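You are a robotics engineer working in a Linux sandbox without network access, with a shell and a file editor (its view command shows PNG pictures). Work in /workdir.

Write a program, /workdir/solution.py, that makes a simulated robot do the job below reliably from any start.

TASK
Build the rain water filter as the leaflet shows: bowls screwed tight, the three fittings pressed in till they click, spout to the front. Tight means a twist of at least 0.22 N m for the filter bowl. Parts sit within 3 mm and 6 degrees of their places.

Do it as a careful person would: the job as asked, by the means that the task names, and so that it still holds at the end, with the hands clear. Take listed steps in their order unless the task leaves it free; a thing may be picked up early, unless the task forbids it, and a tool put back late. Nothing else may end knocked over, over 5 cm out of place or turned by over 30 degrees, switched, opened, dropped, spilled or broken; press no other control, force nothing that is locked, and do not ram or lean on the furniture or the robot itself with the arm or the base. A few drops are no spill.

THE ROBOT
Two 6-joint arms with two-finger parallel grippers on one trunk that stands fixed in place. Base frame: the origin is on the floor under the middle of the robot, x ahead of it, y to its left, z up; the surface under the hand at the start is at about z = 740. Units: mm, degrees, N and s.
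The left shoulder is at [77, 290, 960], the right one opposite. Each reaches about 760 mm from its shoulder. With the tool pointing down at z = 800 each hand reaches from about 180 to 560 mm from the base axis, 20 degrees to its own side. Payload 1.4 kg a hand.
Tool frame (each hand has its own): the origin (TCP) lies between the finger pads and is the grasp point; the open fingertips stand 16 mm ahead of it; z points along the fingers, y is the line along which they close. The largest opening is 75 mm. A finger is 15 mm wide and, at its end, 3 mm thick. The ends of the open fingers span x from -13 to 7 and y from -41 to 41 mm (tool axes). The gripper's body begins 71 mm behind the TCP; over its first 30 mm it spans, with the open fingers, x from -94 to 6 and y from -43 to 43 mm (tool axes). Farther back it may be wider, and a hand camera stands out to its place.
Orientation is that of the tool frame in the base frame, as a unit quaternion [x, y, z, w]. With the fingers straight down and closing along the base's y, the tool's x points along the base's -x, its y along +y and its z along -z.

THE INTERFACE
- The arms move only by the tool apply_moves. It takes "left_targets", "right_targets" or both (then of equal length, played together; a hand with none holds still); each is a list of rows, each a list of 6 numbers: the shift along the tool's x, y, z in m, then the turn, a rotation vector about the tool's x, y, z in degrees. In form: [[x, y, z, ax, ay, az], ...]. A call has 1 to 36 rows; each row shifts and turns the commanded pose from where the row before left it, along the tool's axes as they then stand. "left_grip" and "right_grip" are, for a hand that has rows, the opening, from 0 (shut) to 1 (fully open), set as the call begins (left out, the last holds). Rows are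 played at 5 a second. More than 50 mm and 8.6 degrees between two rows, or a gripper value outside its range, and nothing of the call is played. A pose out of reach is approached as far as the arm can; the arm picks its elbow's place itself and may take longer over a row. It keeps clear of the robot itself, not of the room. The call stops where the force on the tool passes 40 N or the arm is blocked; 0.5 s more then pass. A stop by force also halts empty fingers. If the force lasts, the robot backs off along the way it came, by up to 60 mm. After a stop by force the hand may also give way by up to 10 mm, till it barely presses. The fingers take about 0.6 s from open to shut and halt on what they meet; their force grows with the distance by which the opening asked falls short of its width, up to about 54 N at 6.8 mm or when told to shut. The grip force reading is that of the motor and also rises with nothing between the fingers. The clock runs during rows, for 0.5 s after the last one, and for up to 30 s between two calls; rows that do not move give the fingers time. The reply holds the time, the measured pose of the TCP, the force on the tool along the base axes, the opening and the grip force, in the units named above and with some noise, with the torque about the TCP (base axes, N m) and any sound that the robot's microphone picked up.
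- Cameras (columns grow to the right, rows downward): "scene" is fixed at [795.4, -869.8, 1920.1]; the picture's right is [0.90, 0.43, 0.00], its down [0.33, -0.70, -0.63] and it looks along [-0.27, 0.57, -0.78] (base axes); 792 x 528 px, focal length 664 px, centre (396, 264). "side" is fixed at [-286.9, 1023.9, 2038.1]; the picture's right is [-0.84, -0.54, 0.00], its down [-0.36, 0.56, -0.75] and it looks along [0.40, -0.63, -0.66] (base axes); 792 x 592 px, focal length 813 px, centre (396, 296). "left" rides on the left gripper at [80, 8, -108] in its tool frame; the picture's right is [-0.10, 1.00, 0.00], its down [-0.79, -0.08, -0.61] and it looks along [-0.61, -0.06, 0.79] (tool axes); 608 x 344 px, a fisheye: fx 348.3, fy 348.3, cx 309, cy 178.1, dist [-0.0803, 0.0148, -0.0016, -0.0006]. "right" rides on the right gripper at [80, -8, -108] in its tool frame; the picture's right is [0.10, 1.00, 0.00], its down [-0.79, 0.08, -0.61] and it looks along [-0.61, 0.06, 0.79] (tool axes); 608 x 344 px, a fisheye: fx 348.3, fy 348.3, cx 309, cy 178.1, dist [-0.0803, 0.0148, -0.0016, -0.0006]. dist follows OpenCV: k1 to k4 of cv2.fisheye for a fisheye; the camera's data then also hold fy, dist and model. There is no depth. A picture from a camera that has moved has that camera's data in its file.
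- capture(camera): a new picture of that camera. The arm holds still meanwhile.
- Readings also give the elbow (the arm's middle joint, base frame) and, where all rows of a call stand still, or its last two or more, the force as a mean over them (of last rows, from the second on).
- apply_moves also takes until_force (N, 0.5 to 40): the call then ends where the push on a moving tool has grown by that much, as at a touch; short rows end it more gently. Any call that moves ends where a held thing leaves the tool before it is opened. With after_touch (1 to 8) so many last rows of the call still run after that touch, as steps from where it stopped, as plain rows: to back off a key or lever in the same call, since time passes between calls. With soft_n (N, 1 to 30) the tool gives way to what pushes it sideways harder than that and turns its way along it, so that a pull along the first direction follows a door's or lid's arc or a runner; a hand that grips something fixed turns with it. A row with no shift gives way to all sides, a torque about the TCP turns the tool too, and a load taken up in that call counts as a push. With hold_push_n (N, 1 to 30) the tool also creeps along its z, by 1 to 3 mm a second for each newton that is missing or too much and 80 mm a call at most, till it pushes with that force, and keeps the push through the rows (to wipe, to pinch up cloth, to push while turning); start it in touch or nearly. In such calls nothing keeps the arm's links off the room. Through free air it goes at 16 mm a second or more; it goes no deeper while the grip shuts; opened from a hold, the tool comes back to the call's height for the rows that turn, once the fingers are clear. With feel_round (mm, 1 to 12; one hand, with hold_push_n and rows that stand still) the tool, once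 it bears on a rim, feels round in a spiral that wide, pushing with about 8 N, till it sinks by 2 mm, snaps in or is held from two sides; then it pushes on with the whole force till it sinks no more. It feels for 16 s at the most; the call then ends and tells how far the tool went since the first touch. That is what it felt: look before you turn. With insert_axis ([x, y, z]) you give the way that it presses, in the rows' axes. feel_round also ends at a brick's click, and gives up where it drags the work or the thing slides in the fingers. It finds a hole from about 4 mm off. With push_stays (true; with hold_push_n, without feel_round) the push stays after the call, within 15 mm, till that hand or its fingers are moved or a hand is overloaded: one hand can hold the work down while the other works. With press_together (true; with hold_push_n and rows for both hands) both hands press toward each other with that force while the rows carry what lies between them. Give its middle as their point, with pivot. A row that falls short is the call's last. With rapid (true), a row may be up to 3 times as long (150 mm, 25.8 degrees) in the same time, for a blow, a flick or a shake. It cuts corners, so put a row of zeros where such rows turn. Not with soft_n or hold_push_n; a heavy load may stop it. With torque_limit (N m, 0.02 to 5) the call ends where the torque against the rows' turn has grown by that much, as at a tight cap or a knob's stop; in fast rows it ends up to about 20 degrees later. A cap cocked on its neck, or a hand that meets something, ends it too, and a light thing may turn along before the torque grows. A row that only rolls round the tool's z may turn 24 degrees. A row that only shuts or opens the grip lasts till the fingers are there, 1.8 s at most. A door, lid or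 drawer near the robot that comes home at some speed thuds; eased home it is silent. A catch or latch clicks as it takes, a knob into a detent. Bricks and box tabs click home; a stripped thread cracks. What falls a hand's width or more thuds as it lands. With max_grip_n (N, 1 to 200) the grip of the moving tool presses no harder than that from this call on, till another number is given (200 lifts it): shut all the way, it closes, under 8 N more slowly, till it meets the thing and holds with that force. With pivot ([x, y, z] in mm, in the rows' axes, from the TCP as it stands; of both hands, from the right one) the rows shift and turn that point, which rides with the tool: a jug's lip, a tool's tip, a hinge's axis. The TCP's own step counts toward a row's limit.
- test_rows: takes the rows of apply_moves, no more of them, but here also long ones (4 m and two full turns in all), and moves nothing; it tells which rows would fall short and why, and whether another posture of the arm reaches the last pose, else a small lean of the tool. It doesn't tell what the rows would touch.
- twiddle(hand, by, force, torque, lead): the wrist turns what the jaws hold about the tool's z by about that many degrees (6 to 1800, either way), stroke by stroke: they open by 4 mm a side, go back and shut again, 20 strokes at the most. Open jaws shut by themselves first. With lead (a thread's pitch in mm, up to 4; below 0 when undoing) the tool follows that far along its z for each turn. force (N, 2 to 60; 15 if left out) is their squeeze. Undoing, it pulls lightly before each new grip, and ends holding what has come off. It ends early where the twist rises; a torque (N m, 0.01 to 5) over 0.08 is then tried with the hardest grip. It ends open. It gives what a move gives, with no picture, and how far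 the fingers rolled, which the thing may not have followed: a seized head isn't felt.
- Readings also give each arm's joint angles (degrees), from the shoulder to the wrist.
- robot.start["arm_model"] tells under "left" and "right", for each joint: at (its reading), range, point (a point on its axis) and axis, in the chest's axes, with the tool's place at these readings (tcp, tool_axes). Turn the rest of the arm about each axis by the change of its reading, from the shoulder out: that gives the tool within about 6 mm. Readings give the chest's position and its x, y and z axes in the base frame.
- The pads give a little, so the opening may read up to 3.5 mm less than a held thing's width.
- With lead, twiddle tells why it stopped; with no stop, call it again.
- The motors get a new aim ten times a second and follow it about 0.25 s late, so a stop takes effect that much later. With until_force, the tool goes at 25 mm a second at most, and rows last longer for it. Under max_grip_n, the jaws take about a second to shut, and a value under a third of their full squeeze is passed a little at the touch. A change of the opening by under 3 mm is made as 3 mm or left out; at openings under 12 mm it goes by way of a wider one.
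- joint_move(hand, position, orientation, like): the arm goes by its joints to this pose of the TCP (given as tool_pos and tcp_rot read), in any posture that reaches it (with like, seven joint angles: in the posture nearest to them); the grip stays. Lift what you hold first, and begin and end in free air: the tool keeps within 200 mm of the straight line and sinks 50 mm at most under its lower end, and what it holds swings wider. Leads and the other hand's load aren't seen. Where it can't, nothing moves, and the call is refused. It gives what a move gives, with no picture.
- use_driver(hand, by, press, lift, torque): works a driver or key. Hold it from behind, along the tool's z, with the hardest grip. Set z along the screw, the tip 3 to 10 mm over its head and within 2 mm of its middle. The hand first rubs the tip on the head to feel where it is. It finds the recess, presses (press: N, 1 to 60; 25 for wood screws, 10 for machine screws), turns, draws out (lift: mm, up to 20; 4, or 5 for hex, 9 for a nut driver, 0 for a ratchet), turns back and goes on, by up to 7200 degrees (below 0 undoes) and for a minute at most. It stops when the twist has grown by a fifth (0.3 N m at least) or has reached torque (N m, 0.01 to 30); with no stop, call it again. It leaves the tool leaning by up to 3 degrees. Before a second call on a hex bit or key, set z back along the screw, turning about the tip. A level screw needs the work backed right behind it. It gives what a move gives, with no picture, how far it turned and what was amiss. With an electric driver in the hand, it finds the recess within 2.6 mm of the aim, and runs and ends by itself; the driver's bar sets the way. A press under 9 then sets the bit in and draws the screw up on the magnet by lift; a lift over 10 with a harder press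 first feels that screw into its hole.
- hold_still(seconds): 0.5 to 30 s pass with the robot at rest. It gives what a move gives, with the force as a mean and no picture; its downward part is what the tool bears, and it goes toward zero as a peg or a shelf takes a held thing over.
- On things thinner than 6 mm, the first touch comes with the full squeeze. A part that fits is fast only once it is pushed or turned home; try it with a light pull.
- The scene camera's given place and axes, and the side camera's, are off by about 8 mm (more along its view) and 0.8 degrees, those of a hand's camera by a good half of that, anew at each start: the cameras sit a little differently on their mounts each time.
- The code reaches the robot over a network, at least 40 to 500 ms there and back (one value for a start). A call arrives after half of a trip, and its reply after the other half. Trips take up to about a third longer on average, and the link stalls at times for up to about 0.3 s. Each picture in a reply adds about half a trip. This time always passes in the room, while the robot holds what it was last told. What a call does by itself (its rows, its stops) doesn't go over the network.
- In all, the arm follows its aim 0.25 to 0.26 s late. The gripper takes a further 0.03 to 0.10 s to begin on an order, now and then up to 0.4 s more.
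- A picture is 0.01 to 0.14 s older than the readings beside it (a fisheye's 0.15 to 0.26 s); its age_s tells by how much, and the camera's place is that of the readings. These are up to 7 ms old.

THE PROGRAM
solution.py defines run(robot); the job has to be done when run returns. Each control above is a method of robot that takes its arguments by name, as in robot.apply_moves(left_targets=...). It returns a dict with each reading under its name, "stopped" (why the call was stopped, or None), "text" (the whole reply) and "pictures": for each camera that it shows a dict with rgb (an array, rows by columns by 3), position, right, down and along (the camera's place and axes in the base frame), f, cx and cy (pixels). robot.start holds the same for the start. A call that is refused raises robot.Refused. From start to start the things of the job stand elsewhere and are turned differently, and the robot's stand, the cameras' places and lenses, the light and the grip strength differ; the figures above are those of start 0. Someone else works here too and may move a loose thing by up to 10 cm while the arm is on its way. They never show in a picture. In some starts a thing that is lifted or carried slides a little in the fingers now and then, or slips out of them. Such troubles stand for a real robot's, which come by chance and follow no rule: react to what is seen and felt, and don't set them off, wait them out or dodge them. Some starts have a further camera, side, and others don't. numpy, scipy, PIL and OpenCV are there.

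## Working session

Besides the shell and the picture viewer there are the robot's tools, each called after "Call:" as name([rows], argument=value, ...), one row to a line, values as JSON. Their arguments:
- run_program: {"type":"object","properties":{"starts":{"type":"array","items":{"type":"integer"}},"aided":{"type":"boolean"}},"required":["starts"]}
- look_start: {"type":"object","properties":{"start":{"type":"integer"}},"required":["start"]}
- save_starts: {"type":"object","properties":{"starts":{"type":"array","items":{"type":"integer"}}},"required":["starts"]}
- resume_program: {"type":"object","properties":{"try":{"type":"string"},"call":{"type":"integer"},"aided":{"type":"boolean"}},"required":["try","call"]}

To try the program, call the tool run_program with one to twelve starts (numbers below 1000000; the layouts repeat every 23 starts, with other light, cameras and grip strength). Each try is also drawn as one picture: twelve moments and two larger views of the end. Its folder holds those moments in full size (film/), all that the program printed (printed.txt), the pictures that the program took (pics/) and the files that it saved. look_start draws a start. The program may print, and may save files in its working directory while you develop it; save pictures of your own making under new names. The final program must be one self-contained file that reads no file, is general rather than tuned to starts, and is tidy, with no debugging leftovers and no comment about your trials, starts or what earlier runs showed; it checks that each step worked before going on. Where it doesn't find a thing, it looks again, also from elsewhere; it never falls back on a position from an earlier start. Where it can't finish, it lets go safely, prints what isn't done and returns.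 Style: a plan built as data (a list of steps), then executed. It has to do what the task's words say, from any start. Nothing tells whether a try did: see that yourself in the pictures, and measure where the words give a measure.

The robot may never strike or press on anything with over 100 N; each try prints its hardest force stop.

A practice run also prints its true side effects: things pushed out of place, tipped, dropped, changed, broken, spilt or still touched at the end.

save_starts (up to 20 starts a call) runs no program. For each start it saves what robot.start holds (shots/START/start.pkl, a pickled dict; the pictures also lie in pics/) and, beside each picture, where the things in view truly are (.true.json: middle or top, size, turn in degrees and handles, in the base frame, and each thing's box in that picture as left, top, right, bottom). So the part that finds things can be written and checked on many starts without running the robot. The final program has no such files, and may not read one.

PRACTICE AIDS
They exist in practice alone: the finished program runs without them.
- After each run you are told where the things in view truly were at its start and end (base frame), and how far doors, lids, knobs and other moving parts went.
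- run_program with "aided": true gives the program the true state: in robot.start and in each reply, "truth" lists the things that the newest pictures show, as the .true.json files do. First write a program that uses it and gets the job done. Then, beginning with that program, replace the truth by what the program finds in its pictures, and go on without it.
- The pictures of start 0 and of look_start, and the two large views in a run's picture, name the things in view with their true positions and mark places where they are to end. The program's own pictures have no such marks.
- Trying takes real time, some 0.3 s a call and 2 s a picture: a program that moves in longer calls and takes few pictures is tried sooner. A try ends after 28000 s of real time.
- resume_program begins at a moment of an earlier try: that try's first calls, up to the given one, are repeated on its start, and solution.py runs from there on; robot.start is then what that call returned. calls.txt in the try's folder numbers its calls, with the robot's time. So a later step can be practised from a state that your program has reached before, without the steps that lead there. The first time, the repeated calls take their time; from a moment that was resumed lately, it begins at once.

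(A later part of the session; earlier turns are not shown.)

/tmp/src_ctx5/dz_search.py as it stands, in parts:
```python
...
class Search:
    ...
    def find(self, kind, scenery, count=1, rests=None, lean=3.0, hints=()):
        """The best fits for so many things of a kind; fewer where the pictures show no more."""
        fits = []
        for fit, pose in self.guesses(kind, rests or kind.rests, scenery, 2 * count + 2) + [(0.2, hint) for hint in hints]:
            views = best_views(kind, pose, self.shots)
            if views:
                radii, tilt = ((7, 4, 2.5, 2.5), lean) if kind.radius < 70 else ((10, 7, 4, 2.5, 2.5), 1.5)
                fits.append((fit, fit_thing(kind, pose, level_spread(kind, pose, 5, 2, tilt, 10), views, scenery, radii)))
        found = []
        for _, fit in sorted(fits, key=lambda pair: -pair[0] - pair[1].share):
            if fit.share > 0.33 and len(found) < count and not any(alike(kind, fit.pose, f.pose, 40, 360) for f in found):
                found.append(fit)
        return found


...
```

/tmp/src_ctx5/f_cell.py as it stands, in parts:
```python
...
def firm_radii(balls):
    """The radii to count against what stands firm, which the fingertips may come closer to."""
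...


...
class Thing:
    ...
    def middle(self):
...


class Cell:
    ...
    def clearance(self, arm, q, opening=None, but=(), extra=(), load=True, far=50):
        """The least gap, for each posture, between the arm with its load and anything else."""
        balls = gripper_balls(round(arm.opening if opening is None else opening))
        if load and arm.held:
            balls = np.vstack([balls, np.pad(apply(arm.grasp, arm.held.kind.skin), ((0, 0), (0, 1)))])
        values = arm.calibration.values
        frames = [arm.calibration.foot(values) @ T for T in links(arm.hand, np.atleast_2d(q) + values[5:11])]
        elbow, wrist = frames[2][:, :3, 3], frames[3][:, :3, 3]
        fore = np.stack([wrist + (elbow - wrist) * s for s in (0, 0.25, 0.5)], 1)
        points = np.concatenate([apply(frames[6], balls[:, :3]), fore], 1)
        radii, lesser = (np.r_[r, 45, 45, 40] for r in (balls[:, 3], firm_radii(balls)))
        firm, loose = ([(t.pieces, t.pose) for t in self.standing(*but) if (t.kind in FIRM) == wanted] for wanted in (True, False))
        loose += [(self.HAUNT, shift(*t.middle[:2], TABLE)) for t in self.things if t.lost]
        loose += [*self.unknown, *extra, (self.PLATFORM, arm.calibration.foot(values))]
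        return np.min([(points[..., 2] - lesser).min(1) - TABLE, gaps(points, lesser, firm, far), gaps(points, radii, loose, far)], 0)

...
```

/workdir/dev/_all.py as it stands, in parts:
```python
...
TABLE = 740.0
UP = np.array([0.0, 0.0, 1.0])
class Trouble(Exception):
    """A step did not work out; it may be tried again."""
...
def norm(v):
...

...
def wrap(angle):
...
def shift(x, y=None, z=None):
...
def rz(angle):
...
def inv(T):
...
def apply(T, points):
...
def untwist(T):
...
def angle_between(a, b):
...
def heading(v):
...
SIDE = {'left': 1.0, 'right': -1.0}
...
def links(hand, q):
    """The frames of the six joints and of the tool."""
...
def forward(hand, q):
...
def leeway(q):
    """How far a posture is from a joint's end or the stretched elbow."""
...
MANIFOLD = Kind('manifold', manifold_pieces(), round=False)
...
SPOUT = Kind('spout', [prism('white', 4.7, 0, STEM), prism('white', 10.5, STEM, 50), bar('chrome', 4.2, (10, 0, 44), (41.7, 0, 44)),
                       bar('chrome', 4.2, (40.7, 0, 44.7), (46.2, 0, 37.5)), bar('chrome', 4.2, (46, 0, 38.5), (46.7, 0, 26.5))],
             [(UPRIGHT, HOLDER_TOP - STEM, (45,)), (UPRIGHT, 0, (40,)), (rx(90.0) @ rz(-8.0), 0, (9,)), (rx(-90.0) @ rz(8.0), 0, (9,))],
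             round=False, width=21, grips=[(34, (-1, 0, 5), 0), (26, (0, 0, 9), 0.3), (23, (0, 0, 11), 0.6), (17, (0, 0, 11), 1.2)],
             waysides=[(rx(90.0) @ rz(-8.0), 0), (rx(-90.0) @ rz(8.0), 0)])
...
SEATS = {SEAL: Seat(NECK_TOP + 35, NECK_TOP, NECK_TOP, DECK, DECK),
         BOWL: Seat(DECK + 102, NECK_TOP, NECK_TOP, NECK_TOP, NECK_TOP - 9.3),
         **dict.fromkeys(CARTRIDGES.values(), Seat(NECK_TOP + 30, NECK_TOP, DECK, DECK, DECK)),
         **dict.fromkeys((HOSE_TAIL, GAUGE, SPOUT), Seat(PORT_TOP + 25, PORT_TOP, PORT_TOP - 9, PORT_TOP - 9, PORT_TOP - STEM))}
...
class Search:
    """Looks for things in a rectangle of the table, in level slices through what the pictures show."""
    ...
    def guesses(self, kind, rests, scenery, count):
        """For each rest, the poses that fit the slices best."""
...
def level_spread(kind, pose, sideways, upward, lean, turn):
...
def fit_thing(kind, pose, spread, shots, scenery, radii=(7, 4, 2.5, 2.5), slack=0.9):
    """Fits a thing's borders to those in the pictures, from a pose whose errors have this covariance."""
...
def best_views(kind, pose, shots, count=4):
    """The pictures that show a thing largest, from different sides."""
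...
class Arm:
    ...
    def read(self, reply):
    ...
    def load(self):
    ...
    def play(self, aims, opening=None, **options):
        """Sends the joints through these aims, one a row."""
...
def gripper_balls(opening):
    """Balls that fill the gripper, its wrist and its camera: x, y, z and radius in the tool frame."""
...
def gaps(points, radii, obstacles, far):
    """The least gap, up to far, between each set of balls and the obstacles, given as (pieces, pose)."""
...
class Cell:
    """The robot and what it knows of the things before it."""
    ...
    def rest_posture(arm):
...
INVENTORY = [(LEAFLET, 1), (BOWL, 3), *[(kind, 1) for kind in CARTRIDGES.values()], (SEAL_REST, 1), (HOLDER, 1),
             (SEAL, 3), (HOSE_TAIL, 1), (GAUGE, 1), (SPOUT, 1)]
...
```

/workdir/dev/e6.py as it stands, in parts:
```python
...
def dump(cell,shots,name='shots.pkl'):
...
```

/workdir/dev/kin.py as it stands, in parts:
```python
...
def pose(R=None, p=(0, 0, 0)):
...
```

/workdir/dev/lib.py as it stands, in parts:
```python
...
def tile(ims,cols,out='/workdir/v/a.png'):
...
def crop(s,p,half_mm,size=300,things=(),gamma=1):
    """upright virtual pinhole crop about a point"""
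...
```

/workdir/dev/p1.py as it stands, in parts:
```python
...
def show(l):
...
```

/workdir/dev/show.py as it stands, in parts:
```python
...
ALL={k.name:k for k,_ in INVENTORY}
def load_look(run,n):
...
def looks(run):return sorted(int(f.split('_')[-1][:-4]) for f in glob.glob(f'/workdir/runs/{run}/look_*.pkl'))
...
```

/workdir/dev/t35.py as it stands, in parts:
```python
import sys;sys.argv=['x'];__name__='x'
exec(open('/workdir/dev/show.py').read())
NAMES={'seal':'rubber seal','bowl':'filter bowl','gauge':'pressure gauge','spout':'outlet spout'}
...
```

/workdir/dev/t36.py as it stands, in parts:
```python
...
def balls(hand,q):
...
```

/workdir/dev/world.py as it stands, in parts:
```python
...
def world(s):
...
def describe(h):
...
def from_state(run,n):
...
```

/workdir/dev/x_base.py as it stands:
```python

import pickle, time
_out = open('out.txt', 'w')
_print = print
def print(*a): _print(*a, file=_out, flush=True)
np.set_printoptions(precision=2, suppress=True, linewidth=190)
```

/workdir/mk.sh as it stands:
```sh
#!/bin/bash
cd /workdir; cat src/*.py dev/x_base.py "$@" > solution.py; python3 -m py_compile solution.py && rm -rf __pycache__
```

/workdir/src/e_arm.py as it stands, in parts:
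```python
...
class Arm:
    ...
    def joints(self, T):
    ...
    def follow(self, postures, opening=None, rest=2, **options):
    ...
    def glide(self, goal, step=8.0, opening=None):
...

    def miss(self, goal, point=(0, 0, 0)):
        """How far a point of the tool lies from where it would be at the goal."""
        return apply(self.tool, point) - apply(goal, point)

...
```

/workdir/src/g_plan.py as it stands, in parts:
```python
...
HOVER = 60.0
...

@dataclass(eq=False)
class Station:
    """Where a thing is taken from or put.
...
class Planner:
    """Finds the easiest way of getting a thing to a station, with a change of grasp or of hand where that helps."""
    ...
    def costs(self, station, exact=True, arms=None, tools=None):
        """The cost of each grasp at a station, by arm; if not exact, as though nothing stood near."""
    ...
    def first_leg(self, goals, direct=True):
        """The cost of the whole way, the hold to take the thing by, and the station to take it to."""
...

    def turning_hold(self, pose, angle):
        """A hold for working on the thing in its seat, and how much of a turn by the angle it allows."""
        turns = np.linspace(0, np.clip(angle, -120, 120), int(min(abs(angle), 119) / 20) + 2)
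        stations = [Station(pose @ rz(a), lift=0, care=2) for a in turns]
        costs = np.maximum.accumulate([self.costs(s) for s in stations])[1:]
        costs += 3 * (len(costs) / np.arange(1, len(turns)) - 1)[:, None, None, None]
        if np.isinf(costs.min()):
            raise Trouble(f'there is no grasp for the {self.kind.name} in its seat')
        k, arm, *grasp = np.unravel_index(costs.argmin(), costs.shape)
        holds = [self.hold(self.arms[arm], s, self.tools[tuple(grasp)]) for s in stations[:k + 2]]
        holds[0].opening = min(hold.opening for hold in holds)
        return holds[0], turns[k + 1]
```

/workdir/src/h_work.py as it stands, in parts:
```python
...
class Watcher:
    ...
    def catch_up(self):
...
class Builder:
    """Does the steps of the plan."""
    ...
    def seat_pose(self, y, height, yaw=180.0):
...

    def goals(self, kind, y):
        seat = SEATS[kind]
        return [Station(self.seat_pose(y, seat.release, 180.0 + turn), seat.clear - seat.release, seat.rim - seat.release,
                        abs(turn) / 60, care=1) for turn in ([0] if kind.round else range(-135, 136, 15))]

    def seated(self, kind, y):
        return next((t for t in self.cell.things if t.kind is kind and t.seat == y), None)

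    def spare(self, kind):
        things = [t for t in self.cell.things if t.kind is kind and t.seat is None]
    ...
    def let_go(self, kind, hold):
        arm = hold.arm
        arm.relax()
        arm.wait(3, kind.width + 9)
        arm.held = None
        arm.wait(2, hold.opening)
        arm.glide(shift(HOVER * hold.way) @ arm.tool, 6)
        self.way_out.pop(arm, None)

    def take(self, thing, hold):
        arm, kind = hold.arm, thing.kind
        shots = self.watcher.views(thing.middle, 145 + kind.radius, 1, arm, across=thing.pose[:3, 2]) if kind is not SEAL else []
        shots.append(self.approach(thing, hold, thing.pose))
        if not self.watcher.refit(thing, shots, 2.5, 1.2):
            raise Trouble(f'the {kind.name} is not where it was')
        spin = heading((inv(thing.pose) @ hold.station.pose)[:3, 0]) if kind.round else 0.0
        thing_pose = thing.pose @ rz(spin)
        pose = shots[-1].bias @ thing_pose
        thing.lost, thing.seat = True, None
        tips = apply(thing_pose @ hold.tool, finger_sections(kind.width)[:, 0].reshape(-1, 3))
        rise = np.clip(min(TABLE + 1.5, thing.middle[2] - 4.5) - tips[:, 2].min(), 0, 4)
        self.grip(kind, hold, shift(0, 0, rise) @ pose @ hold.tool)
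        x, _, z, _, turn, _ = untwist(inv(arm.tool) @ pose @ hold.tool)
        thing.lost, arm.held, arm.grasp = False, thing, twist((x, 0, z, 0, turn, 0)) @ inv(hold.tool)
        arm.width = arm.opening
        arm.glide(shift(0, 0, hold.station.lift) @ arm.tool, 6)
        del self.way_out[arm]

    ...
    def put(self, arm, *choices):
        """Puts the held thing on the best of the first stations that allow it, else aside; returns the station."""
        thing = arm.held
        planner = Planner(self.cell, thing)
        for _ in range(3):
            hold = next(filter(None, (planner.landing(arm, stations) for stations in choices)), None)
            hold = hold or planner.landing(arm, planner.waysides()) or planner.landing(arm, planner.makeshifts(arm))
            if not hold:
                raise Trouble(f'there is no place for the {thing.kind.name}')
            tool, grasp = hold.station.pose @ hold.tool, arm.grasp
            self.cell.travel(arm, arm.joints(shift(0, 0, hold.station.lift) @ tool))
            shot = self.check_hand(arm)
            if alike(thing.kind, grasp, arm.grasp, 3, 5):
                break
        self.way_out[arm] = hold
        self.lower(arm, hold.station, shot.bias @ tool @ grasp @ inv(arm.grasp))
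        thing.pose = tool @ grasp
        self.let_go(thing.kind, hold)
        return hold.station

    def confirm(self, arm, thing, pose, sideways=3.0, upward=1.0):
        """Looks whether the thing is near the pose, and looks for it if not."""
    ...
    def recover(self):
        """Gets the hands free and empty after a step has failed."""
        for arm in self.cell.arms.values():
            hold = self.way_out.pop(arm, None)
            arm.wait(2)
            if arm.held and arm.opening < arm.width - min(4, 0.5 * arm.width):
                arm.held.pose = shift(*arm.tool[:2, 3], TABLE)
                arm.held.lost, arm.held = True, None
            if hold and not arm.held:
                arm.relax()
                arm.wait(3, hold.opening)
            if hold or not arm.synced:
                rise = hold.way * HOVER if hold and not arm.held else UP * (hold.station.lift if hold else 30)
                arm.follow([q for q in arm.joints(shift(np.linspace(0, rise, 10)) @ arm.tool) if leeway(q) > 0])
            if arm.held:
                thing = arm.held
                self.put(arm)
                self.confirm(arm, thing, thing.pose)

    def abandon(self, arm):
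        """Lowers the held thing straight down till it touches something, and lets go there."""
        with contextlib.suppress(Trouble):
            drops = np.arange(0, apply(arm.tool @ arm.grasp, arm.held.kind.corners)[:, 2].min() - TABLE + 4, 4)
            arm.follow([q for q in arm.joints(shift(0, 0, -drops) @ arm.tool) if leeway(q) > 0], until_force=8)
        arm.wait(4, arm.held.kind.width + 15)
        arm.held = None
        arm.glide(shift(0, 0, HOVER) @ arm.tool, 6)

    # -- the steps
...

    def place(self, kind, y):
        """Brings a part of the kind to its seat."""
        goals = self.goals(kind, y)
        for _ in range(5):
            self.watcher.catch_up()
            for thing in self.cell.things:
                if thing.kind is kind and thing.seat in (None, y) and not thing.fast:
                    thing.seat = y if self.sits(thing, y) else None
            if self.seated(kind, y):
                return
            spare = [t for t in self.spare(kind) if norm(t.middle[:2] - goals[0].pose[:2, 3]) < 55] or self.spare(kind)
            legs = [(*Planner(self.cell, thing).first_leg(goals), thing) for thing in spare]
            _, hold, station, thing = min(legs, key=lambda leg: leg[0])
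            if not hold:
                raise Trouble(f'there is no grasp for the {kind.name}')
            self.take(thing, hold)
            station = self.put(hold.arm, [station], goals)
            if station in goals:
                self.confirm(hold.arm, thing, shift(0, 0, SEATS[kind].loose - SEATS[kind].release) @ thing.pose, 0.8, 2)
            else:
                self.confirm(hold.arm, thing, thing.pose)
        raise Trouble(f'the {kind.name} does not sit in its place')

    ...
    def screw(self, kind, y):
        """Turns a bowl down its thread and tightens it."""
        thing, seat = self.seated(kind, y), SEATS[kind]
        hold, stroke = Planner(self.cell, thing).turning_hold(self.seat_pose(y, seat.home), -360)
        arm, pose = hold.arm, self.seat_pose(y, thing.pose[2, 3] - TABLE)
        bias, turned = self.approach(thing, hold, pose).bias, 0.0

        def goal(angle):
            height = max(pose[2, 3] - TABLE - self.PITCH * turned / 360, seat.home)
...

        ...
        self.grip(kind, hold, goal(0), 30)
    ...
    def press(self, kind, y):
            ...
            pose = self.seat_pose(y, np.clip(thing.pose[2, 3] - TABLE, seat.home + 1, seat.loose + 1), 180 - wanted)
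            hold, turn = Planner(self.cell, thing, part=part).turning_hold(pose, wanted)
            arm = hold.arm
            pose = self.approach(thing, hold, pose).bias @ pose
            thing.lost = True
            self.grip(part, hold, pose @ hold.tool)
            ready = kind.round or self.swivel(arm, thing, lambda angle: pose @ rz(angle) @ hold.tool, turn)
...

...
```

View /workdir/v/a.png

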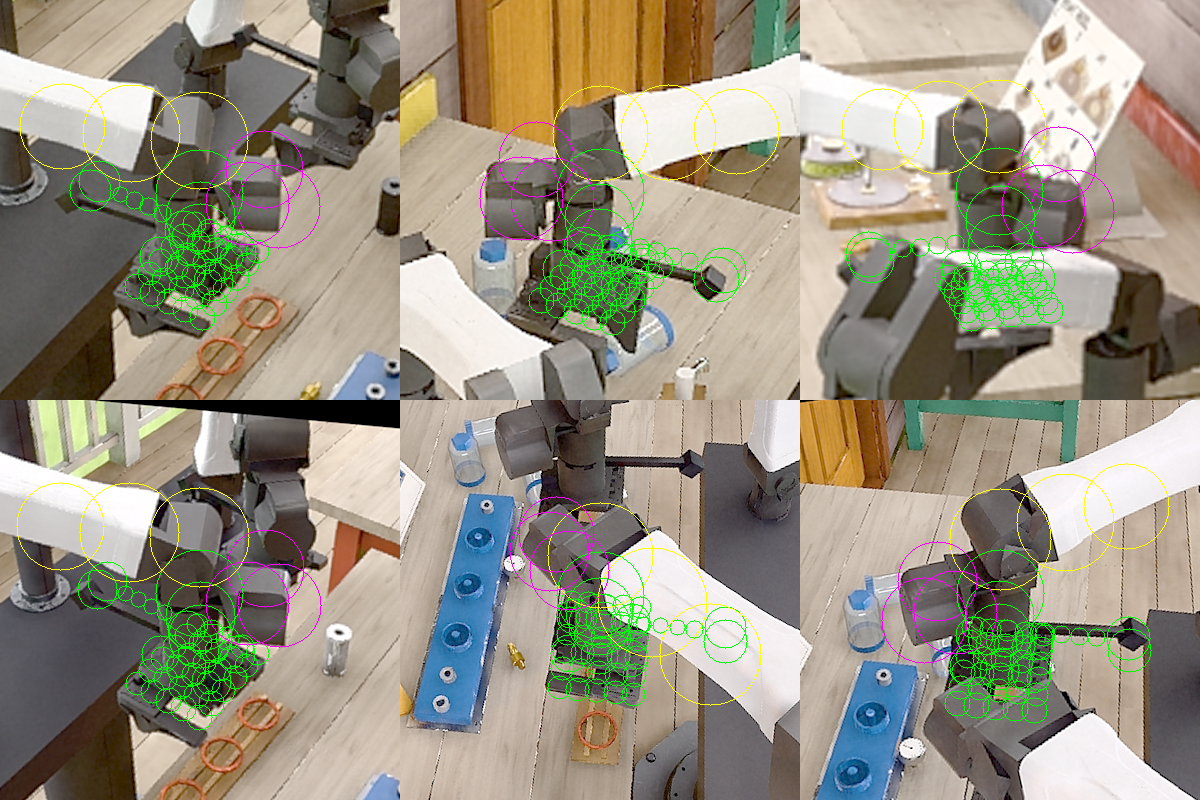

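```bash
cd /workdir; export OMP_NUM_THREADS=1 OPENBLAS_NUM_THREADS=1; python3 - <<'E'
def sub(f,a,b):
    s=open(f).read(); assert s.count(a)==1,(f,a,s.count(a)); open(f,'w').write(s.replace(a,b))
f='src/f_cell.py'
sub(f,'''        points = np.concatenate([apply(frames[6], balls[:, :3]), fore], 1)
        radii, lesser = (np.r_[r, 45, 45, 40] for r in (balls[:, 3], firm_radii(balls)))
''','''        motor = apply(frames[3], [(48, 0, -74), (74, 0, -74)])
        points = np.concatenate([apply(frames[6], balls[:, :3]), fore, motor], 1)
        radii, lesser = (np.r_[r, 45, 45, 40, 40, 40] for r in (balls[:, 3], firm_radii(balls)))
''')
E
cat > dev/t37.py <<'E'
import sys;A=sys.argv[1:];sys.argv=['x'];__name__='x'
exec(open('/workdir/dev/show.py').read())
run=A[0];kind=ALL[A[1]];n0=min(int(f.split('_')[-1][:-4]) for f in glob.glob(f'/workdir/runs/{run}/state_*.pkl'))
S=[load_look(run,n) for n in looks(run) if n<=n0];st=pickle.load(open(f'/workdir/runs/{run}/state_{n0}.pkl','rb'));M=st['M']
order=[k for k,_ in INVENTORY];sc=[(MANIFOLD.pieces,M)]+[(ALL[n].pieces,P) for n,P,*_ in st['things'] if order.index(ALL[n])<order.index(kind)]
se=Search(S,M[:2,3]-(330,640),M[:2,3]+(390,640));ims=[]
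for g,P in se.guesses(kind,kind.rests,sc,4):
    V=best_views(kind,P,S);f=fit_thing(kind,P,level_spread(kind,P,5,2,1.5,10),V,sc,(10,7,4,2.5,2.5))
    print('%.2f'%g,P[:2,3],'->',f.pose[:2,3],f.agreeing,f.expected)
P=[P for n,P,*_ in st['things'] if n==kind.name][0];V=best_views(kind,P,S)
for d in range(-40,41,10):
    Q=P@shift(0,d,0);f=fit_thing(kind,Q,level_spread(kind,Q,5,2,1.5,10),V,sc,(10,7,4,2.5,2.5));print(d,f.pose[:2,3],f.agreeing,f.expected)
tile([crop(s,P[:3,3],140,300,[(kind.pieces,P)]) for s in V],4)
E
python3 dev/t37.py 026_start4 'fittings holder'
```

```text
0.41 [ 378. -286.] -> [ 374.02 -280.64] 259 517
0.29 [ 375. -310.] -> [ 375.25 -309.61] 415 541
0.22 [ 375. -325.] -> [ 376.15 -322.81] 24 540
0.21 [ 372. -289.] -> [ 368.42 -285.59] 29 514
-40 [ 375.35 -309.87] 408 518
-30 [ 375.33 -309.75] 406 517
-20 [ 375.28 -309.59] 403 517
-10 [ 374.2  -295.63] 269 520
0 [ 373.92 -277.54] 260 517
10 [ 372.99 -270.37] 257 518
20 [ 372.72 -269.36] 261 518
30 [ 372.56 -244.93] 253 495
40 [ 372.34 -244.35] 249 492
```

View /workdir/v/a.png

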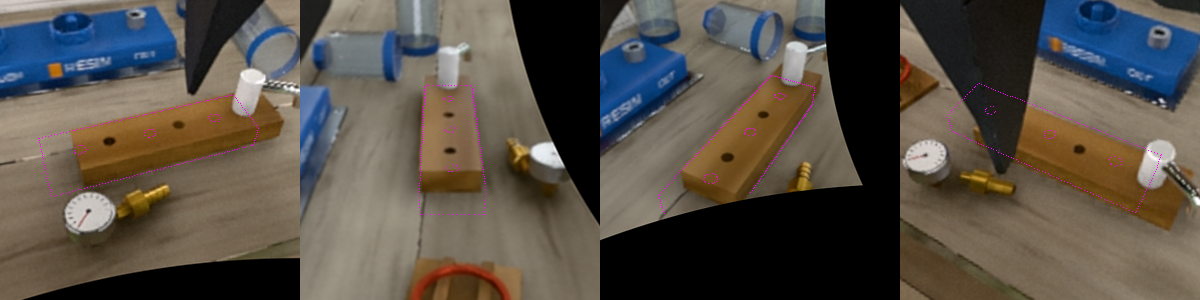

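```bash
cd /workdir; python3 - <<'E'
def sub(f,a,b):
    s=open(f).read(); assert s.count(a)==1,(f,a,s.count(a)); open(f,'w').write(s.replace(a,b))
sub('src/dz_search.py','''            if views:
                radii, tilt = ((7, 4, 2.5, 2.5), lean) if kind.radius < 70 else ((10, 7, 4, 2.5, 2.5), 1.5)
                fits.append((fit, fit_thing(kind, pose, level_spread(kind, pose, 5, 2, tilt, 10), views, scenery, radii)))
''','''            radii, tilt, slides = ((7, 4, 2.5, 2.5), lean, [0]) if kind.radius < 70 else ((10, 7, 4, 2.5, 2.5), 1.5, range(-44, 45, 22))
            for start in pose @ shift(0, slides, 0) if views else ():
                fits.append((fit, fit_thing(kind, start, level_spread(kind, start, 5, 2, tilt, 10), views, scenery, radii)))
''')
E
awk '$1>=100 && $1<=150 || /^Trouble: a pose/' runs/026_start11/out.txt | cut -c1-170; echo; awk '$1>=745 && $1<=811' runs/026_start11/out.txt | cut -c1-170 | head -20; echo; awk '$1>=668 && $1<=720' runs/026_start12/out.txt | cut -c1-170 | head -24
```

```text
 101  272   confirm at[590,-100,776] tilt0 | true-est[0.2,0.2,-1.1] tilt0 85/106
 101  272 == place seal 85.0 cpu33
 101  272  take seal r q[59,55,72,34,115,59] tilt30 roll0 o27
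 103  280   aim at[365,146,759] tilt0 | true-est[1.1,0.1,0.3] tilt0 140/167
 106  287   gripped 4.3 miss [1.2,1.2,0.1] 
 109  295   inhand [-0.3] [1.1,-0.1,-1.3] 128/152 135/151 o4.3 at[589,-6,828] tilt2 | true-est[1.7,1.0,-1.4] tilt2 bias [0.6,0.4,0.7]
 109  295   lower r q[28,67,44,39,97,16] tilt30 roll0 o27 to [590.0,-5.0,786.8]
 123  323    down [1.8,0.4,5.2] F [7.0,3.1,7.1]
Trouble: a pose is out of reach of the right arm.
 126  328  recover
 131  337 == place seal 85.0 cpu35
 131  337  take seal r q[31,66,45,38,83,-8] tilt30 roll0 o27
 134  341  recover
 136  345 == place seal 85.0 cpu36
 136  345  SEEK seal at[590,-5,790] tilt0 | true-est[0.0,-0.0,-14.6] tilt0 14/168
 142  358   found at[589,-5,776] tilt0 | true-est[1.1,0.5,-1.2] tilt0 163/354
 142  358 == place resin cartridge -105.0 cpu37
 142  358  take resin cartridge l q[15,57,88,-26,116,12] tilt67 roll0 o58
 148  378   aim at[664,206,783] tilt0 | true-est[-0.3,-0.8,-1.9] tilt0 164/228

 747 1845 == place spout -178.0 cpu64
 747 1845  take spout r q[-9,42,103,52,80,23] tilt21 roll5 o43
 752 1864   aim at[354,-306,763] tilt9 yaw59 | true-est[2.1,-1.0,0.6] tilt9 yaw59 160/191
 755 1871   gripped 19.5 miss [0.8,4.1,-0.3] 
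 758 1880   inhand [0.0] [0.0,0.0,0.0] 12/69 11/66 o19.5 at[583,-287,836] tilt0 yaw-14 | true-est[4.9,2.1,-0.6] tilt1 yaw-6 bias None
 758 1880   lower r q[-5,64,49,64,77,104] tilt15 roll0 o43 to [590.0,-268.0,776.9]
 764 1894    push 3 [-0.7,-178.4,46.1] F [-4.9,-0.8,6.7]
 774 1915    push 3 [3.2,-177.7,46.5] F [-5.5,-0.8,5.4]
 788 1944    push 3 [-1.2,-179.1,46.7] F [-0.2,-1.1,6.0]
 794 1955    push 3 [2.1,-176.3,46.5] F [-6.7,-0.4,5.5]
 802 1972    push 3 [-2.0,-182.7,36.5] F [-3.0,-0.3,4.1]
 802 1972    down [-2.0,-4.7,-0.4] F [-3.0,-0.3,4.1]
 807 1980   confirm at[586,-288,803] tilt2 yaw-7 | true-est[1.3,-1.2,-1.8] tilt2 yaw-7 71/93
 807 1980 == press spout -178.0 cpu67
 807 1980   astray -82.6 at[586,-288,803] tilt2 yaw-7 | true-est[1.3,-1.2,-1.8] tilt2 yaw-7 71/93
 807 1980  recover
 809 1984 == place spout -178.0 cpu67
 809 1984 == press spout -178.0 cpu67
 809 1984   astray -82.6 at[586,-288,803] tilt2 yaw-7 | true-est[1.3,-1.2,-1.8] tilt2 yaw-7 71/93
 809 1984  recover

 674 1493   gripped 10.3 miss [-0.2,-0.7,-1.0] l q[20,48,72,57,90,92] tilt0 roll0 o34
 675 1494    push 6 [-1.1,196.2,34.7] F [2.9,-0.7,8.7]
 676 1496    push 12 [-2.5,196.1,33.0] F [0.3,0.8,14.7]
 677 1497    push 17 [-3.2,196.9,31.6] F [2.3,-0.6,19.1]
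 678 1498 heard: snap
 678 1498    push 22 [-5.6,197.9,29.0] F [-0.8,1.2,22.4]
 682 1506 == place gauge 150.0 cpu74
 682 1506  take gauge l q[70,62,60,18,78,-18] tilt37 roll0 o58
 687 1519   aim at[249,-269,760] tilt0 | true-est[2.5,-1.1,0.0] tilt0 80/103
 690 1524  recover
 695 1532 == place gauge 150.0 cpu75
 695 1532  SEEK gauge at[249,-269,760] tilt0 | true-est[2.5,-1.1,0.0] tilt0 80/103
 700 1549 TEXT right hand out of reach, approached as far as the arm can: row 8 (row 8: the arm would meet the robot's body; short by 6.0 mm and 2.0 degrees)
 700 1549  recover
 703 1552  recover
 706 1557 == place gauge 150.0 cpu75
 706 1557  SEEK gauge at[249,-269,760] tilt0 | true-est[-17.5,-67.1,0.0] tilt180 80/103
 710 1564  recover
 713 1566  recover
 716 1569  recover
 716 1569 END pics 75 cpu76
```

```bash
cd /workdir; export OMP_NUM_THREADS=1 OPENBLAS_NUM_THREADS=1; tail -42 runs/026_start12/out.txt | grep -E "^Trouble|recover|TEXT|STOP" | cut -c1-200; python3 - <<'E'
import pickle,glob,numpy as np
np.set_printoptions(precision=1,suppress=True,linewidth=190)
for n in (682,695,706):
    st=pickle.load(open(f'runs/026_start12/state_{n}.pkl','rb'))
    for h,a in st['arms'].items():print(n,h,a['reading'],a['opening'],a['synced'])
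E
ls runs/026_start12/look_6[89]* runs/026_start12/look_7*; python3 dev/show.py 026_start12 full 0 685 687 699 716
```

```text
Trouble: the right arm was stopped: it fell short.
 700 1549  recover
Trouble: the right arm was stopped: it fell short.
 703 1552  recover
Trouble: the right arm was stopped: it fell short.
 710 1564  recover
Trouble: the right arm was stopped: it fell short.
 713 1566  recover
Trouble: the right arm was stopped: it fell short.
 716 1569  recover
    elif not any(attempt(builder.recover) for _ in range(3)):
    elif not any(attempt(builder.recover) for _ in range(3)):
  File "solution.py", line 2242, in recovering
682 left [20.2 45.9 64.1 68.8 89.9 92.4] 34.2 True
682 right [-38.1  -0.6  94.7  75.2  89.6  -0.1] 42.5 True
695 left [ 70.8  57.5  56.7  27.   78.7 -17.6] 58.3 True
695 right [-38.3  -0.9  95.3  75.4  89.5  -0.2] 42.5 True
706 left [-38.3  -0.2  94.9  75.   90.3   0.1] 58.3 True
706 right [  8.6 -21.  135.4  59.9  89.2  18. ] 42.5 False
runs/026_start12/look_685.pkl
runs/026_start12/look_687.pkl
runs/026_start12/look_69.pkl
runs/026_start12/look_699.pkl
runs/026_start12/look_7.pkl
runs/026_start12/look_709.pkl
runs/026_start12/look_73.pkl
```

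View /workdir/v/a.png

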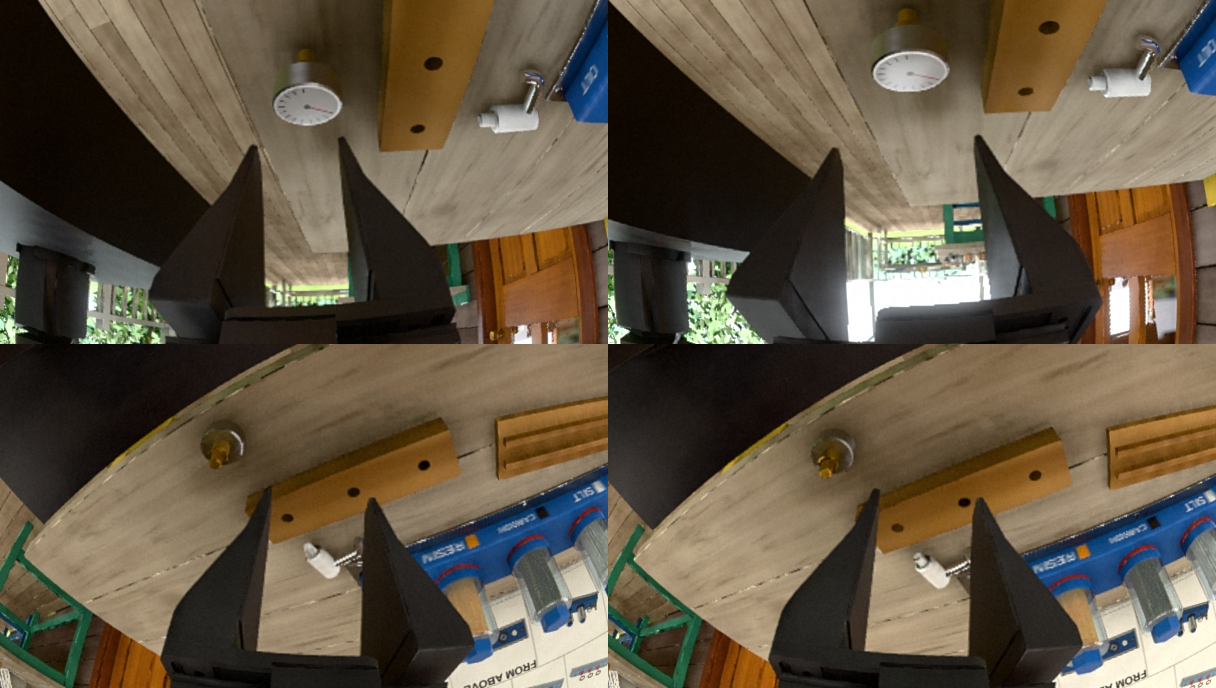

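```bash
cd /workdir; cat > dev/x_self.py <<'E'
def run(robot):
    rng=np.random.default_rng(1);out=[];said=set()
    c=Cell(robot)
    for hand in SIDE:
        c.arms[hand].play([c.rest_posture(None)]*3)
    a=c.arms['right']
    while len(out)<500:
        q=rng.uniform((-60,-40,90,-88,20,-118),(80,45,175,88,160,118));T=forward('right',q)
        if T[2,3]<760 or T[2,3]>1050 or angle_between(T[:3,2],-UP)>85 or T[0,3]<170 or norm(T[:2,3]-(60,-300))>330 and rng.random()<.8:continue
        row=(untwist(inv(a.command)@T)/(1000,1000,1000,1,1,1)).tolist()
        r=robot.test_rows(right_targets=[row]);out.append((q,r['text']))
    pickle.dump(out,open('self.pkl','wb'))
E
./mk.sh dev/x_self.py
```

```text
(no output)
```

Call:
run_program(starts=[12], aided=true)

```text
start 12: the program ran to its end; ended at 51 s after 502 calls; force stops 0; side effects: none; picture: runs/027_start12/film.png
truly, at the start (base frame, mm): rubber seal middle [377.0, 103.0, 759.0], turned -98.0 degrees; pleated cartridge middle [399.0, 339.0, 781.0], turned 105.0 degrees; rubber seal middle [365.0, 14.0, 759.0], turned -98.0 degrees; carbon cartridge middle [446.0, 267.0, 781.0], turned 148.0 degrees; rubber seal middle [353.0, -75.0, 759.0], turned -98.0 degrees; resin cartridge middle [553.0, 176.0, 781.0], turned 9.0 degrees; filter bowl middle [635.0, -375.0, 768.0], turned 178.0 degrees; filter bowl middle [548.0, -497.0, 768.0], turned 1.0 degrees; filter bowl middle [423.0, -426.0, 789.0], turned -81.0 degrees; hose tail middle [565.0, -135.0, 750.0], turned -8.0 degrees; pressure gauge middle [251.0, -270.0, 760.0], turned 121.0 degrees; outlet spout middle [397.0, -310.0, 748.0], turned 97.0 degrees; seal rest middle [365.0, 14.0, 748.0], turned -98.0 degrees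; fittings holder middle [320.0, -260.0, 751.0], turned -90.0 degrees
truly, at the end (base frame, mm): rubber seal middle [377.0, 103.0, 759.0], turned -98.0 degrees; pleated cartridge middle [399.0, 339.0, 781.0], turned 105.0 degrees; rubber seal middle [365.0, 14.0, 759.0], turned -98.0 degrees; carbon cartridge middle [446.0, 267.0, 781.0], turned 148.0 degrees; rubber seal middle [353.0, -75.0, 759.0], turned -98.0 degrees; resin cartridge middle [553.0, 176.0, 781.0], turned 9.0 degrees; filter bowl middle [635.0, -375.0, 768.0], turned 178.0 degrees; filter bowl middle [548.0, -497.0, 768.0], turned 1.0 degrees; filter bowl middle [423.0, -426.0, 789.0], turned -81.0 degrees; hose tail middle [565.0, -135.0, 750.0], turned -8.0 degrees; pressure gauge middle [251.0, -270.0, 760.0], turned 121.0 degrees; outlet spout middle [397.0, -310.0, 748.0], turned 97.0 degrees; fittings holder middle [320.0, -260.0, 751.0], turned -90.0 degrees
```

```bash
cd /workdir; python3 - <<'E'
import pickle,glob,re,collections
o=pickle.load(open(glob.glob('runs/027*/self.pkl')[0],'rb'))
C=collections.Counter(re.sub(r'-?[\d.]+','N',t)[:330] for q,t in o)
for k,v in C.most_common(14):print(v,k)
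E
```

```text
361 every row is in reach
54 right hand would fall short: row N (row N: the arm would meet the robot's body; short by N mm and N degrees; no clear posture reaches the last pose from here; it does with the tool turned by [N, N, N] degrees about the base axes)
41 right hand would fall short: row N (row N: the arm would meet the robot's body; short by N mm and N degrees; no clear posture reaches the last pose from here)
22 right hand would fall short: row N (row N: joint N at its end (N is at the shoulder); short by N mm and N degrees; another posture of the arm reaches the last pose)
13 right hand would fall short: row N (row N: the arm would meet the robot's body; short by N mm and N degrees; another posture of the arm reaches the last pose)
5 right hand would fall short: row N (row N: joint N at its end (N is at the shoulder); short by N mm and N degrees; no clear posture reaches the last pose from here; it does with the tool turned by [N, N, N] degrees about the base axes)
4 right hand would fall short: row N (row N: joint N at its end (N is at the shoulder); short by N mm and N degrees; no clear posture reaches the last pose from here)
```

```bash
cd /workdir; export OMP_NUM_THREADS=1 OPENBLAS_NUM_THREADS=1; cat > /tmp/a.py <<'E'
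exec(open('/workdir/dev/lib.py').read())
import re
o=pickle.load(open(glob.glob('/workdir/runs/027*/self.pkl')[0],'rb'))
Q=np.array([q for q,t in o]);bad=np.array(['meet the' in t and 'another posture' not in t for q,t in o]);ok=np.array(['every row' in t for q,t in o])
short=np.array([float(re.search(r'short by ([\d.]+)',t).group(1)) if 'short by' in t else 0 for q,t in o])
F=links('right',Q);B=gripper_balls(75);P=apply(F[6],B[:,:3]);R=B[:,3]
def seg(a,b):
    a,b=(np.broadcast_to(x,(len(Q),3))[:,None] for x in(a,b));s=np.clip(np.sum((P-a)*(b-a),-1)/np.sum((b-a)**2,-1),0,1);return (norm(P-a-s[...,None]*(b-a))-R).min(1)
D=dict(upper=seg(F[1][:,:3,3],F[2][:,:3,3]),ped=seg(np.array([60,-300,856.]),np.array([60,-300,960.])),pole=seg(np.array([0,0,700.]),np.array([0,0,1500.])),fore=seg(F[2][:,:3,3],apply(F[2],(180,0,60))),plat=gaps(P,R,[(Cell.PLATFORM,np.eye(4))],200))
for k,d in D.items():print(k,'ok min',np.sort(d[ok])[:8].round(),'bad',np.percentile(d[bad],[10,50,90]).round())
X=np.array(list(D.values())).T
for i in np.nonzero(bad)[0]:
    if X[i,4]>0 and X[i,1]>50:print(Q[i].round(),X[i].round(),short[i])
print('case');Q=np.array([[8.6,-21,135.4,59.9,89.2,18]]);F=links('right',Q);P=apply(F[6],B[:,:3]);print(seg(F[1][:,:3,3],F[2][:,:3,3]),seg(np.array([60,-300,856.]),np.array([60,-300,960.])),gaps(P,R,[(Cell.PLATFORM,np.eye(4))],200))
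print([ (q.round(),re.search(r'joint \d',t).group(0)) for q,t in o if 'at its end' in t][:8])
E
python3 /tmp/a.py
```

```text
upper ok min [42. 53. 60. 60. 61. 64. 64. 64.] bad [ 18.  91. 146.]
ped ok min [67. 71. 71. 72. 77. 78. 79. 83.] bad [ 27.  82. 143.]
pole ok min [ 69.  79.  85.  87.  98. 103. 104. 109.] bad [130. 215. 347.]
fore ok min [53. 54. 54. 55. 55. 55. 55. 56.] bad [66. 85. 91.]
plat ok min [-10.  -0.   2.   2.   2.   3.   4.   5.] bad [-42. -20.  15.]
[ 48.  -4. 149.  33. 144.  21.] [ 44.  51. 198.  86.  31.] 96.0
[ 66. -23. 157.  26. 152.  38.] [ 77.  70. 149.  90.   7.] 146.0
[ 39.  -9. 142.  87. 131. -30.] [ 41.  59. 223.  54.  81.] 4.0
[ 21. -29. 146.  34.  84.   6.] [ 41.  61. 255.  83.  77.] 64.0
case
[50.12] [76.77] [53.91]
[(array([  43.,   11.,  114.,   50.,   55., -100.]), 'joint 4'), (array([ 34.,   8., 103.,  80.,  42.,   2.]), 'joint 4'), (array([  36.,   33.,  123.,   37.,  126., -100.]), 'joint 6'), (array([ -2.,  23., 135.,  84., 139., -83.]), 'joint 4'), (array([  29.,   30.,  145.,   29.,  140., -101.]), 'joint 6'), (array([  74.,  -28.,  137.,   26.,  121., -102.]), 'joint 6'), (array([  74.,   14.,  133.,   -5.,  148., -116.]), 'joint 6'), (array([   6.,   39.,  172.,  -74.,   37., -104.]), 'joint 3')]
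```

```bash
cd /workdir; export OMP_NUM_THREADS=1 OPENBLAS_NUM_THREADS=1; python3 - <<'E'
def sub(f,a,b):
    s=open(f).read(); assert s.count(a)==1,(f,a,s.count(a)); open(f,'w').write(s.replace(a,b))
f='src/f_cell.py'
sub(f,'''@dataclass(eq=False)
class Thing:''','''def limb_gaps(points, radii, a, b):
    """The least distance between each set of balls and the stretch from its a to its b."""
    offsets, span = points - a[:, None], (b - a)[:, None]
    share = np.clip(np.sum(offsets * span, -1) / np.sum(span ** 2, -1), 0, 1)
    return (norm(offsets - share[..., None] * span) - radii).min(1)


@dataclass(eq=False)
class Thing:''')
sub(f,'''        elbow, wrist = frames[2][:, :3, 3], frames[3][:, :3, 3]
''','''        base, shoulder, elbow, wrist = (T[:, :3, 3] for T in frames[:4])
        hand = apply(frames[6], balls[:, :3])
        own = [limb_gaps(hand, balls[:, 3] + 55, shoulder, elbow), limb_gaps(hand, balls[:, 3] + 68, base, base - 100 * UP)]
''')
sub(f,"np.concatenate([apply(frames[6], balls[:, :3]), fore, motor], 1)","np.concatenate([hand, fore, motor], 1)")
sub(f,"        return np.min([(points[..., 2] - lesser).min(1) - TABLE, gaps(points, lesser, firm, far), gaps(points, radii, loose, far)], 0)",
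"        table = (points[..., 2] - lesser).min(1) - TABLE\n        return np.min([*own, table, gaps(points, lesser, firm, far), gaps(points, radii, loose, far)], 0)")
f='src/e_arm.py'
sub(f,'''    def miss(self''','''    def withdraw(self, way, step=6.0, **options):
        """Shifts the tool, as far as the arm reaches."""
        postures = self.joints(shift(np.linspace(0, way, int(norm(way) / step) + 2)[1:]) @ self.tool)
        within = np.minimum.accumulate(leeway(postures)) > min(-2, leeway(self.q) - 1)
        if within.any():
            self.follow(postures[within], **options)

    def miss(self''')
f='src/h_work.py'
sub(f,'''        arm.glide(shift(HOVER * hold.way) @ arm.tool, 6)
''','''        arm.withdraw(HOVER * hold.way)
''')
sub(f,"        arm.glide(shift(0, 0, hold.station.lift) @ arm.tool, 6)\n","        arm.withdraw(hold.station.lift * UP)\n")
sub(f,'''                arm.follow([q for q in arm.joints(shift(np.linspace(0, rise, 10)) @ arm.tool) if leeway(q) > 0])
''','''                with contextlib.suppress(Trouble):
                    arm.withdraw(rise)
''')
sub(f,'''            drops = np.arange(0, apply(arm.tool @ arm.grasp, arm.held.kind.corners)[:, 2].min() - TABLE + 4, 4)
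            arm.follow([q for q in arm.joints(shift(0, 0, -drops) @ arm.tool) if leeway(q) > 0], until_force=8)
''','''            arm.withdraw((TABLE - 3 - apply(arm.tool @ arm.grasp, arm.held.kind.corners)[:, 2].min()) * UP, 4, until_force=8)
''')
sub(f,"        arm.glide(shift(0, 0, HOVER) @ arm.tool, 6)\n","        arm.withdraw(HOVER * UP)\n")
# goals
sub(f,'''    def goals(self, kind, y):
        seat = SEATS[kind]
        return [Station(self.seat_pose(y, seat.release, 180.0 + turn), seat.clear - seat.release, seat.rim - seat.release,
                        abs(turn) / 60, care=1) for turn in ([0] if kind.round else range(-135, 136, 15))]
''','''    def goals(self, kind, y):
        """The ways of setting a part into its seat; the spout may face anywhere that it can be turned back from."""
        seat, turns = SEATS[kind], [0.0]
        if not kind.round:
            spout = next(t for t in self.cell.things if t.kind is kind)
            turns += Planner(self.cell, spout).turnable(self.seat_pose(y, seat.release))
        return [Station(self.seat_pose(y, seat.release, 180.0 + turn), seat.clear - seat.release, seat.rim - seat.release,
                        abs(turn) / 60, care=1) for turn in turns]
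''')
sub(f,'''    def place(self, kind, y):
        """Brings a part of the kind to its seat."""
        goals = self.goals(kind, y)
        for _ in range(5):
            self.watcher.catch_up()
''','''    def carry(self, things, y):
        """Takes the handiest of some like things to the seat, or to a place on the way there."""
        kind = things[0].kind
        goals, seat = self.goals(kind, y), SEATS[kind]
        legs = [(*Planner(self.cell, thing).first_leg(goals), thing) for thing in things]
        _, hold, station, thing = min(legs, key=lambda leg: leg[0])
        if not hold:
            raise Trouble(f'there is no grasp for the {kind.name}')
        self.take(thing, hold)
        if self.put(hold.arm, [station], goals) in goals:
            self.confirm(hold.arm, thing, shift(0, 0, seat.loose - seat.release) @ thing.pose, 0.8, 2)
        else:
            self.confirm(hold.arm, thing, thing.pose)

    def place(self, kind, y):
        """Brings a part of the kind to its seat."""
        for _ in range(7):
            self.watcher.catch_up()
''')
s=open(f).read()
a=s.index("            spare = [t for t in self.spare(kind) if norm(");b=s.index("        raise Trouble(f'the {kind.name} does not sit in its place')")
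s=s[:a]+'''            spare = self.spare(kind)
            self.carry([t for t in spare if norm(t.middle[:2] - self.seat_pose(y, 0)[:2, 3]) < 55] or spare, y)
'''+s[b:]
open(f,'w').write(s)
sub(f,'''            hold, turn = Planner(self.cell, thing, part=part).turning_hold(pose, wanted)
''','''            hold, turn = Planner(self.cell, thing, part=part).turning_hold(pose, wanted)
            if not hold:
                self.carry([thing], y)
                break
''')
sub(f,'''        arm, pose = hold.arm, self.seat_pose(y, thing.pose[2, 3] - TABLE)
''','''        if not hold:
            raise Trouble('there is no grasp for turning the bowl')
        arm, pose = hold.arm, self.seat_pose(y, thing.pose[2, 3] - TABLE)
''')
f='src/g_plan.py'
sub(f,'''            raise Trouble(f'there is no grasp for the {self.kind.name} in its seat')
''','''            return None, 0.0
''')
sub(f,'''    def turning_hold(self''','''    def turnable(self, pose):
        """The turns away from a pose in the seat that can be undone there, stroke by stroke."""
        fine = functools.cache(lambda turn: self.costs(Station(pose @ rz(turn), lift=0, care=2)) < 9)
        turns = []
        for step in (15.0, -15.0):
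            turns += itertools.takewhile(lambda turn: (fine(turn - step) & fine(turn) & fine(turn + step)).any(), step * np.arange(1, 10))
        return turns

    def turning_hold(self''')
E
cat > /tmp/a.py <<'E'
exec(open('/workdir/dev/world.py').read())
c=from_state('026_start11',747);b=Builder.__new__(Builder);b.cell=c
t=time.time();G=b.goals(SPOUT,-178);print([round(wrap(heading(g.pose[:3,0])-180)) for g in G],time.time()-t)
sp=b.spare(SPOUT)[0];cost,h,st=Planner(c,sp).first_leg(G);print(cost,describe(h),st in G,heading(st.pose[:3,0]))
P=Planner(c,sp)
for a in range(-150,151,15):
    C=P.costs(Station(b.seat_pose(-178,37,180.+a),lift=0,care=2));print(a,C.min().round(1),np.isfinite(C).sum(),end=' | ')
E
python3 /tmp/a.py; time ONLY=spout python3 dev/t20.py $(seq 0 22) | cut -c1-150
```

```text
[0, 15, 30, 45, 60] 1.2871241569519043
30.67530355097881 r q[ 56 117 -41] tilt38 roll4 o33 back False -150.0
-150 2.0 120 | -135 1.4 127 | -120 1.3 120 | -105 1.3 94 | -90 1.3 70 | -75 1.4 47 | -60 2.1 32 | -45 2.0 22 | -30 3.0 17 | -15 2.1 36 | 0 1.9 41 | 15 1.9 37 | 30 1.9 31 | 45 2.0 30 | 60 1.7 29 | 75 1.3 57 | 90 18.2 1 | 105 8.1 3 | 120 6.9 10 | 135 5.1 19 | 150 3.9 40 | 0 spout 5.6 r q[ 29  90 -72] tilt0 roll0 o43 goal-15; turn 15/15 r q[60 90 25] tilt0 roll0 o43
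1 spout 6.0 r q[ 35  83 -62] tilt7 roll0 o43 goal-30; turn 30/30 r q[59 92 12] tilt7 roll0 o33
2 spout 11.0 r q[44 81  3] tilt23 roll6 o43 goal-30; turn 30/30 r q[59 90 45] tilt0 roll0 o43
3 spout 9.2 r q[ -9  69 -54] tilt30 roll-6 o43 goal-30; turn 30/30 r q[59 92 12] tilt7 roll0 o33
4 spout 5.9 r q[ 32  84 -58] tilt7 roll0 o43 goal-30; turn 30/30 r q[59 92 12] tilt7 roll0 o33
5 spout 10.6 r q[29 72 31] tilt23 roll6 o43 goal-15; turn 15/15 r q[63 90 43] tilt0 roll0 o43
6 spout 5.9 r q[ 28  85 -43] tilt7 roll0 o43 goal-30; turn 30/30 r q[61 95 47] tilt7 roll0 o43
7 spout 11.1 r q[64 84 -3] tilt23 roll6 o43 goal-30; turn 30/30 r q[59 90 45] tilt0 roll0 o43
8 spout 8.8 r q[ 57 132 107] tilt45 roll-6 o33 back goal-15; turn 15/15 r q[45 93  9] tilt15 roll0 o33
9 spout 8.6 r q[-17  51 -63] tilt45 roll-6 o33 back goal-15; turn 15/15 r q[45 93  9] tilt15 roll0 o33
10 spout 11.8 r q[ 62  89 -15] tilt23 roll6 o33 goal-45; turn 45/45 r q[62 96 50] tilt7 roll0 o43
11 spout 8.6 r q[57 81 22] tilt22 roll0 o43 goal60; turn -60/-60 r q[ 48  64 -58] tilt30 roll0 o33
12 spout 15.5 r q[ 39  83 -14] tilt7 roll6 o43 ->way
13 spout 5.6 r q[ 32  90 -38] tilt0 roll0 o43 goal-15; turn 15/15 r q[60 90 31] tilt0 roll0 o43
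14 spout 6.0 r q[ 33  84 -51] tilt7 roll0 o43 goal-30; turn 30/30 r q[63 96 53] tilt7 roll0 o43
15 spout 11.0 r q[53 70 39] tilt23 roll6 o43 goal-30; turn 30/30 r q[61 95 47] tilt7 roll0 o43
16 spout 15.9 r q[11 87 29] tilt10 roll7 o43 ->way
17 spout 15.6 r q[ 51  84 -36] tilt7 roll6 o43 ->way
18 spout 16.0 r q[22 83 17] tilt7 roll6 o43 ->way
19 spout 15.9 r q[30 98 -5] tilt10 roll-6 o43 ->way
20 spout 15.7 r q[32 96  6] tilt10 roll-6 o43 ->way
21 spout 7.5 r q[ 56 105 -40] tilt22 roll0 o43 goal60; turn -60/-60 r q[ 48  64 -58] tilt30 roll0 o33
22 spout 6.4 r q[ 20  70 -59] tilt22 roll0 o43 goal0; turn 0/0 r q[43 90 -1] tilt22 roll0 o33
real	2m24.130s
user	2m19.528s
sys	0m2.411s
```

```bash
cd /workdir; export OMP_NUM_THREADS=1 OPENBLAS_NUM_THREADS=1; cat > /tmp/a.py <<'E'
exec(open('/workdir/dev/world.py').read())
c=from_state('026_start11',747);b=Builder.__new__(Builder);b.cell=c
sp=b.spare(SPOUT)[0];P=Planner(c,sp);print(sp.middle,sp.pose[:3,:3])
first=P.costs(Station(sp.pose,present=True));print(first.min(),np.isfinite(first).sum((1,2)))
for a in range(-135,136,15):
    st=Station(b.seat_pose(-178,SEATS[SPOUT].release,180.+a),34,9,care=1);C=P.costs(st);print(a,C.min().round(1),np.isfinite(C).sum(),(C+first).min().round(1),end=' | ')
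G=b.goals(SPOUT,-178)
old=Planner.chain
def chain(s,*a):
    global R
    R=old(s,*a);return R
Planner.chain=chain
cost,h,st=P.first_leg(G);print(cost,[(s.pose[:3,3].round(),s.cost) for s in R[0]])
E
python3 /tmp/a.py
```

```text
[ 349.79 -331.25  763.56] [[ 0.85  0.52  0.05]
 [-0.51  0.85 -0.13]
 [-0.11  0.09  0.99]]
0.7819098341564599 [ 13 154]
-135 1.2 127 2.3 | -120 1.1 120 2.3 | -105 1.1 94 2.4 | -90 1.1 70 2.6 | -75 1.2 47 2.3 | -60 1.9 32 6.8 | -45 1.7 22 12.6 | -30 2.3 17 12.1 | -15 1.9 36 24.9 | 0 1.7 41 inf | 15 1.7 37 inf | 30 1.5 31 inf | 45 1.3 30 inf | 60 1.3 29 inf | 75 1.1 57 2.1 | 90 15.8 1 inf | 105 5.8 3 inf | 120 4.7 10 9.5 | 135 3.3 19 inf | 30.67530355097881 [(array([ 400., -607.,  751.]), np.float64(0.2727272727272727)), (array([ 585., -293.,  777.]), 0.0)]
```

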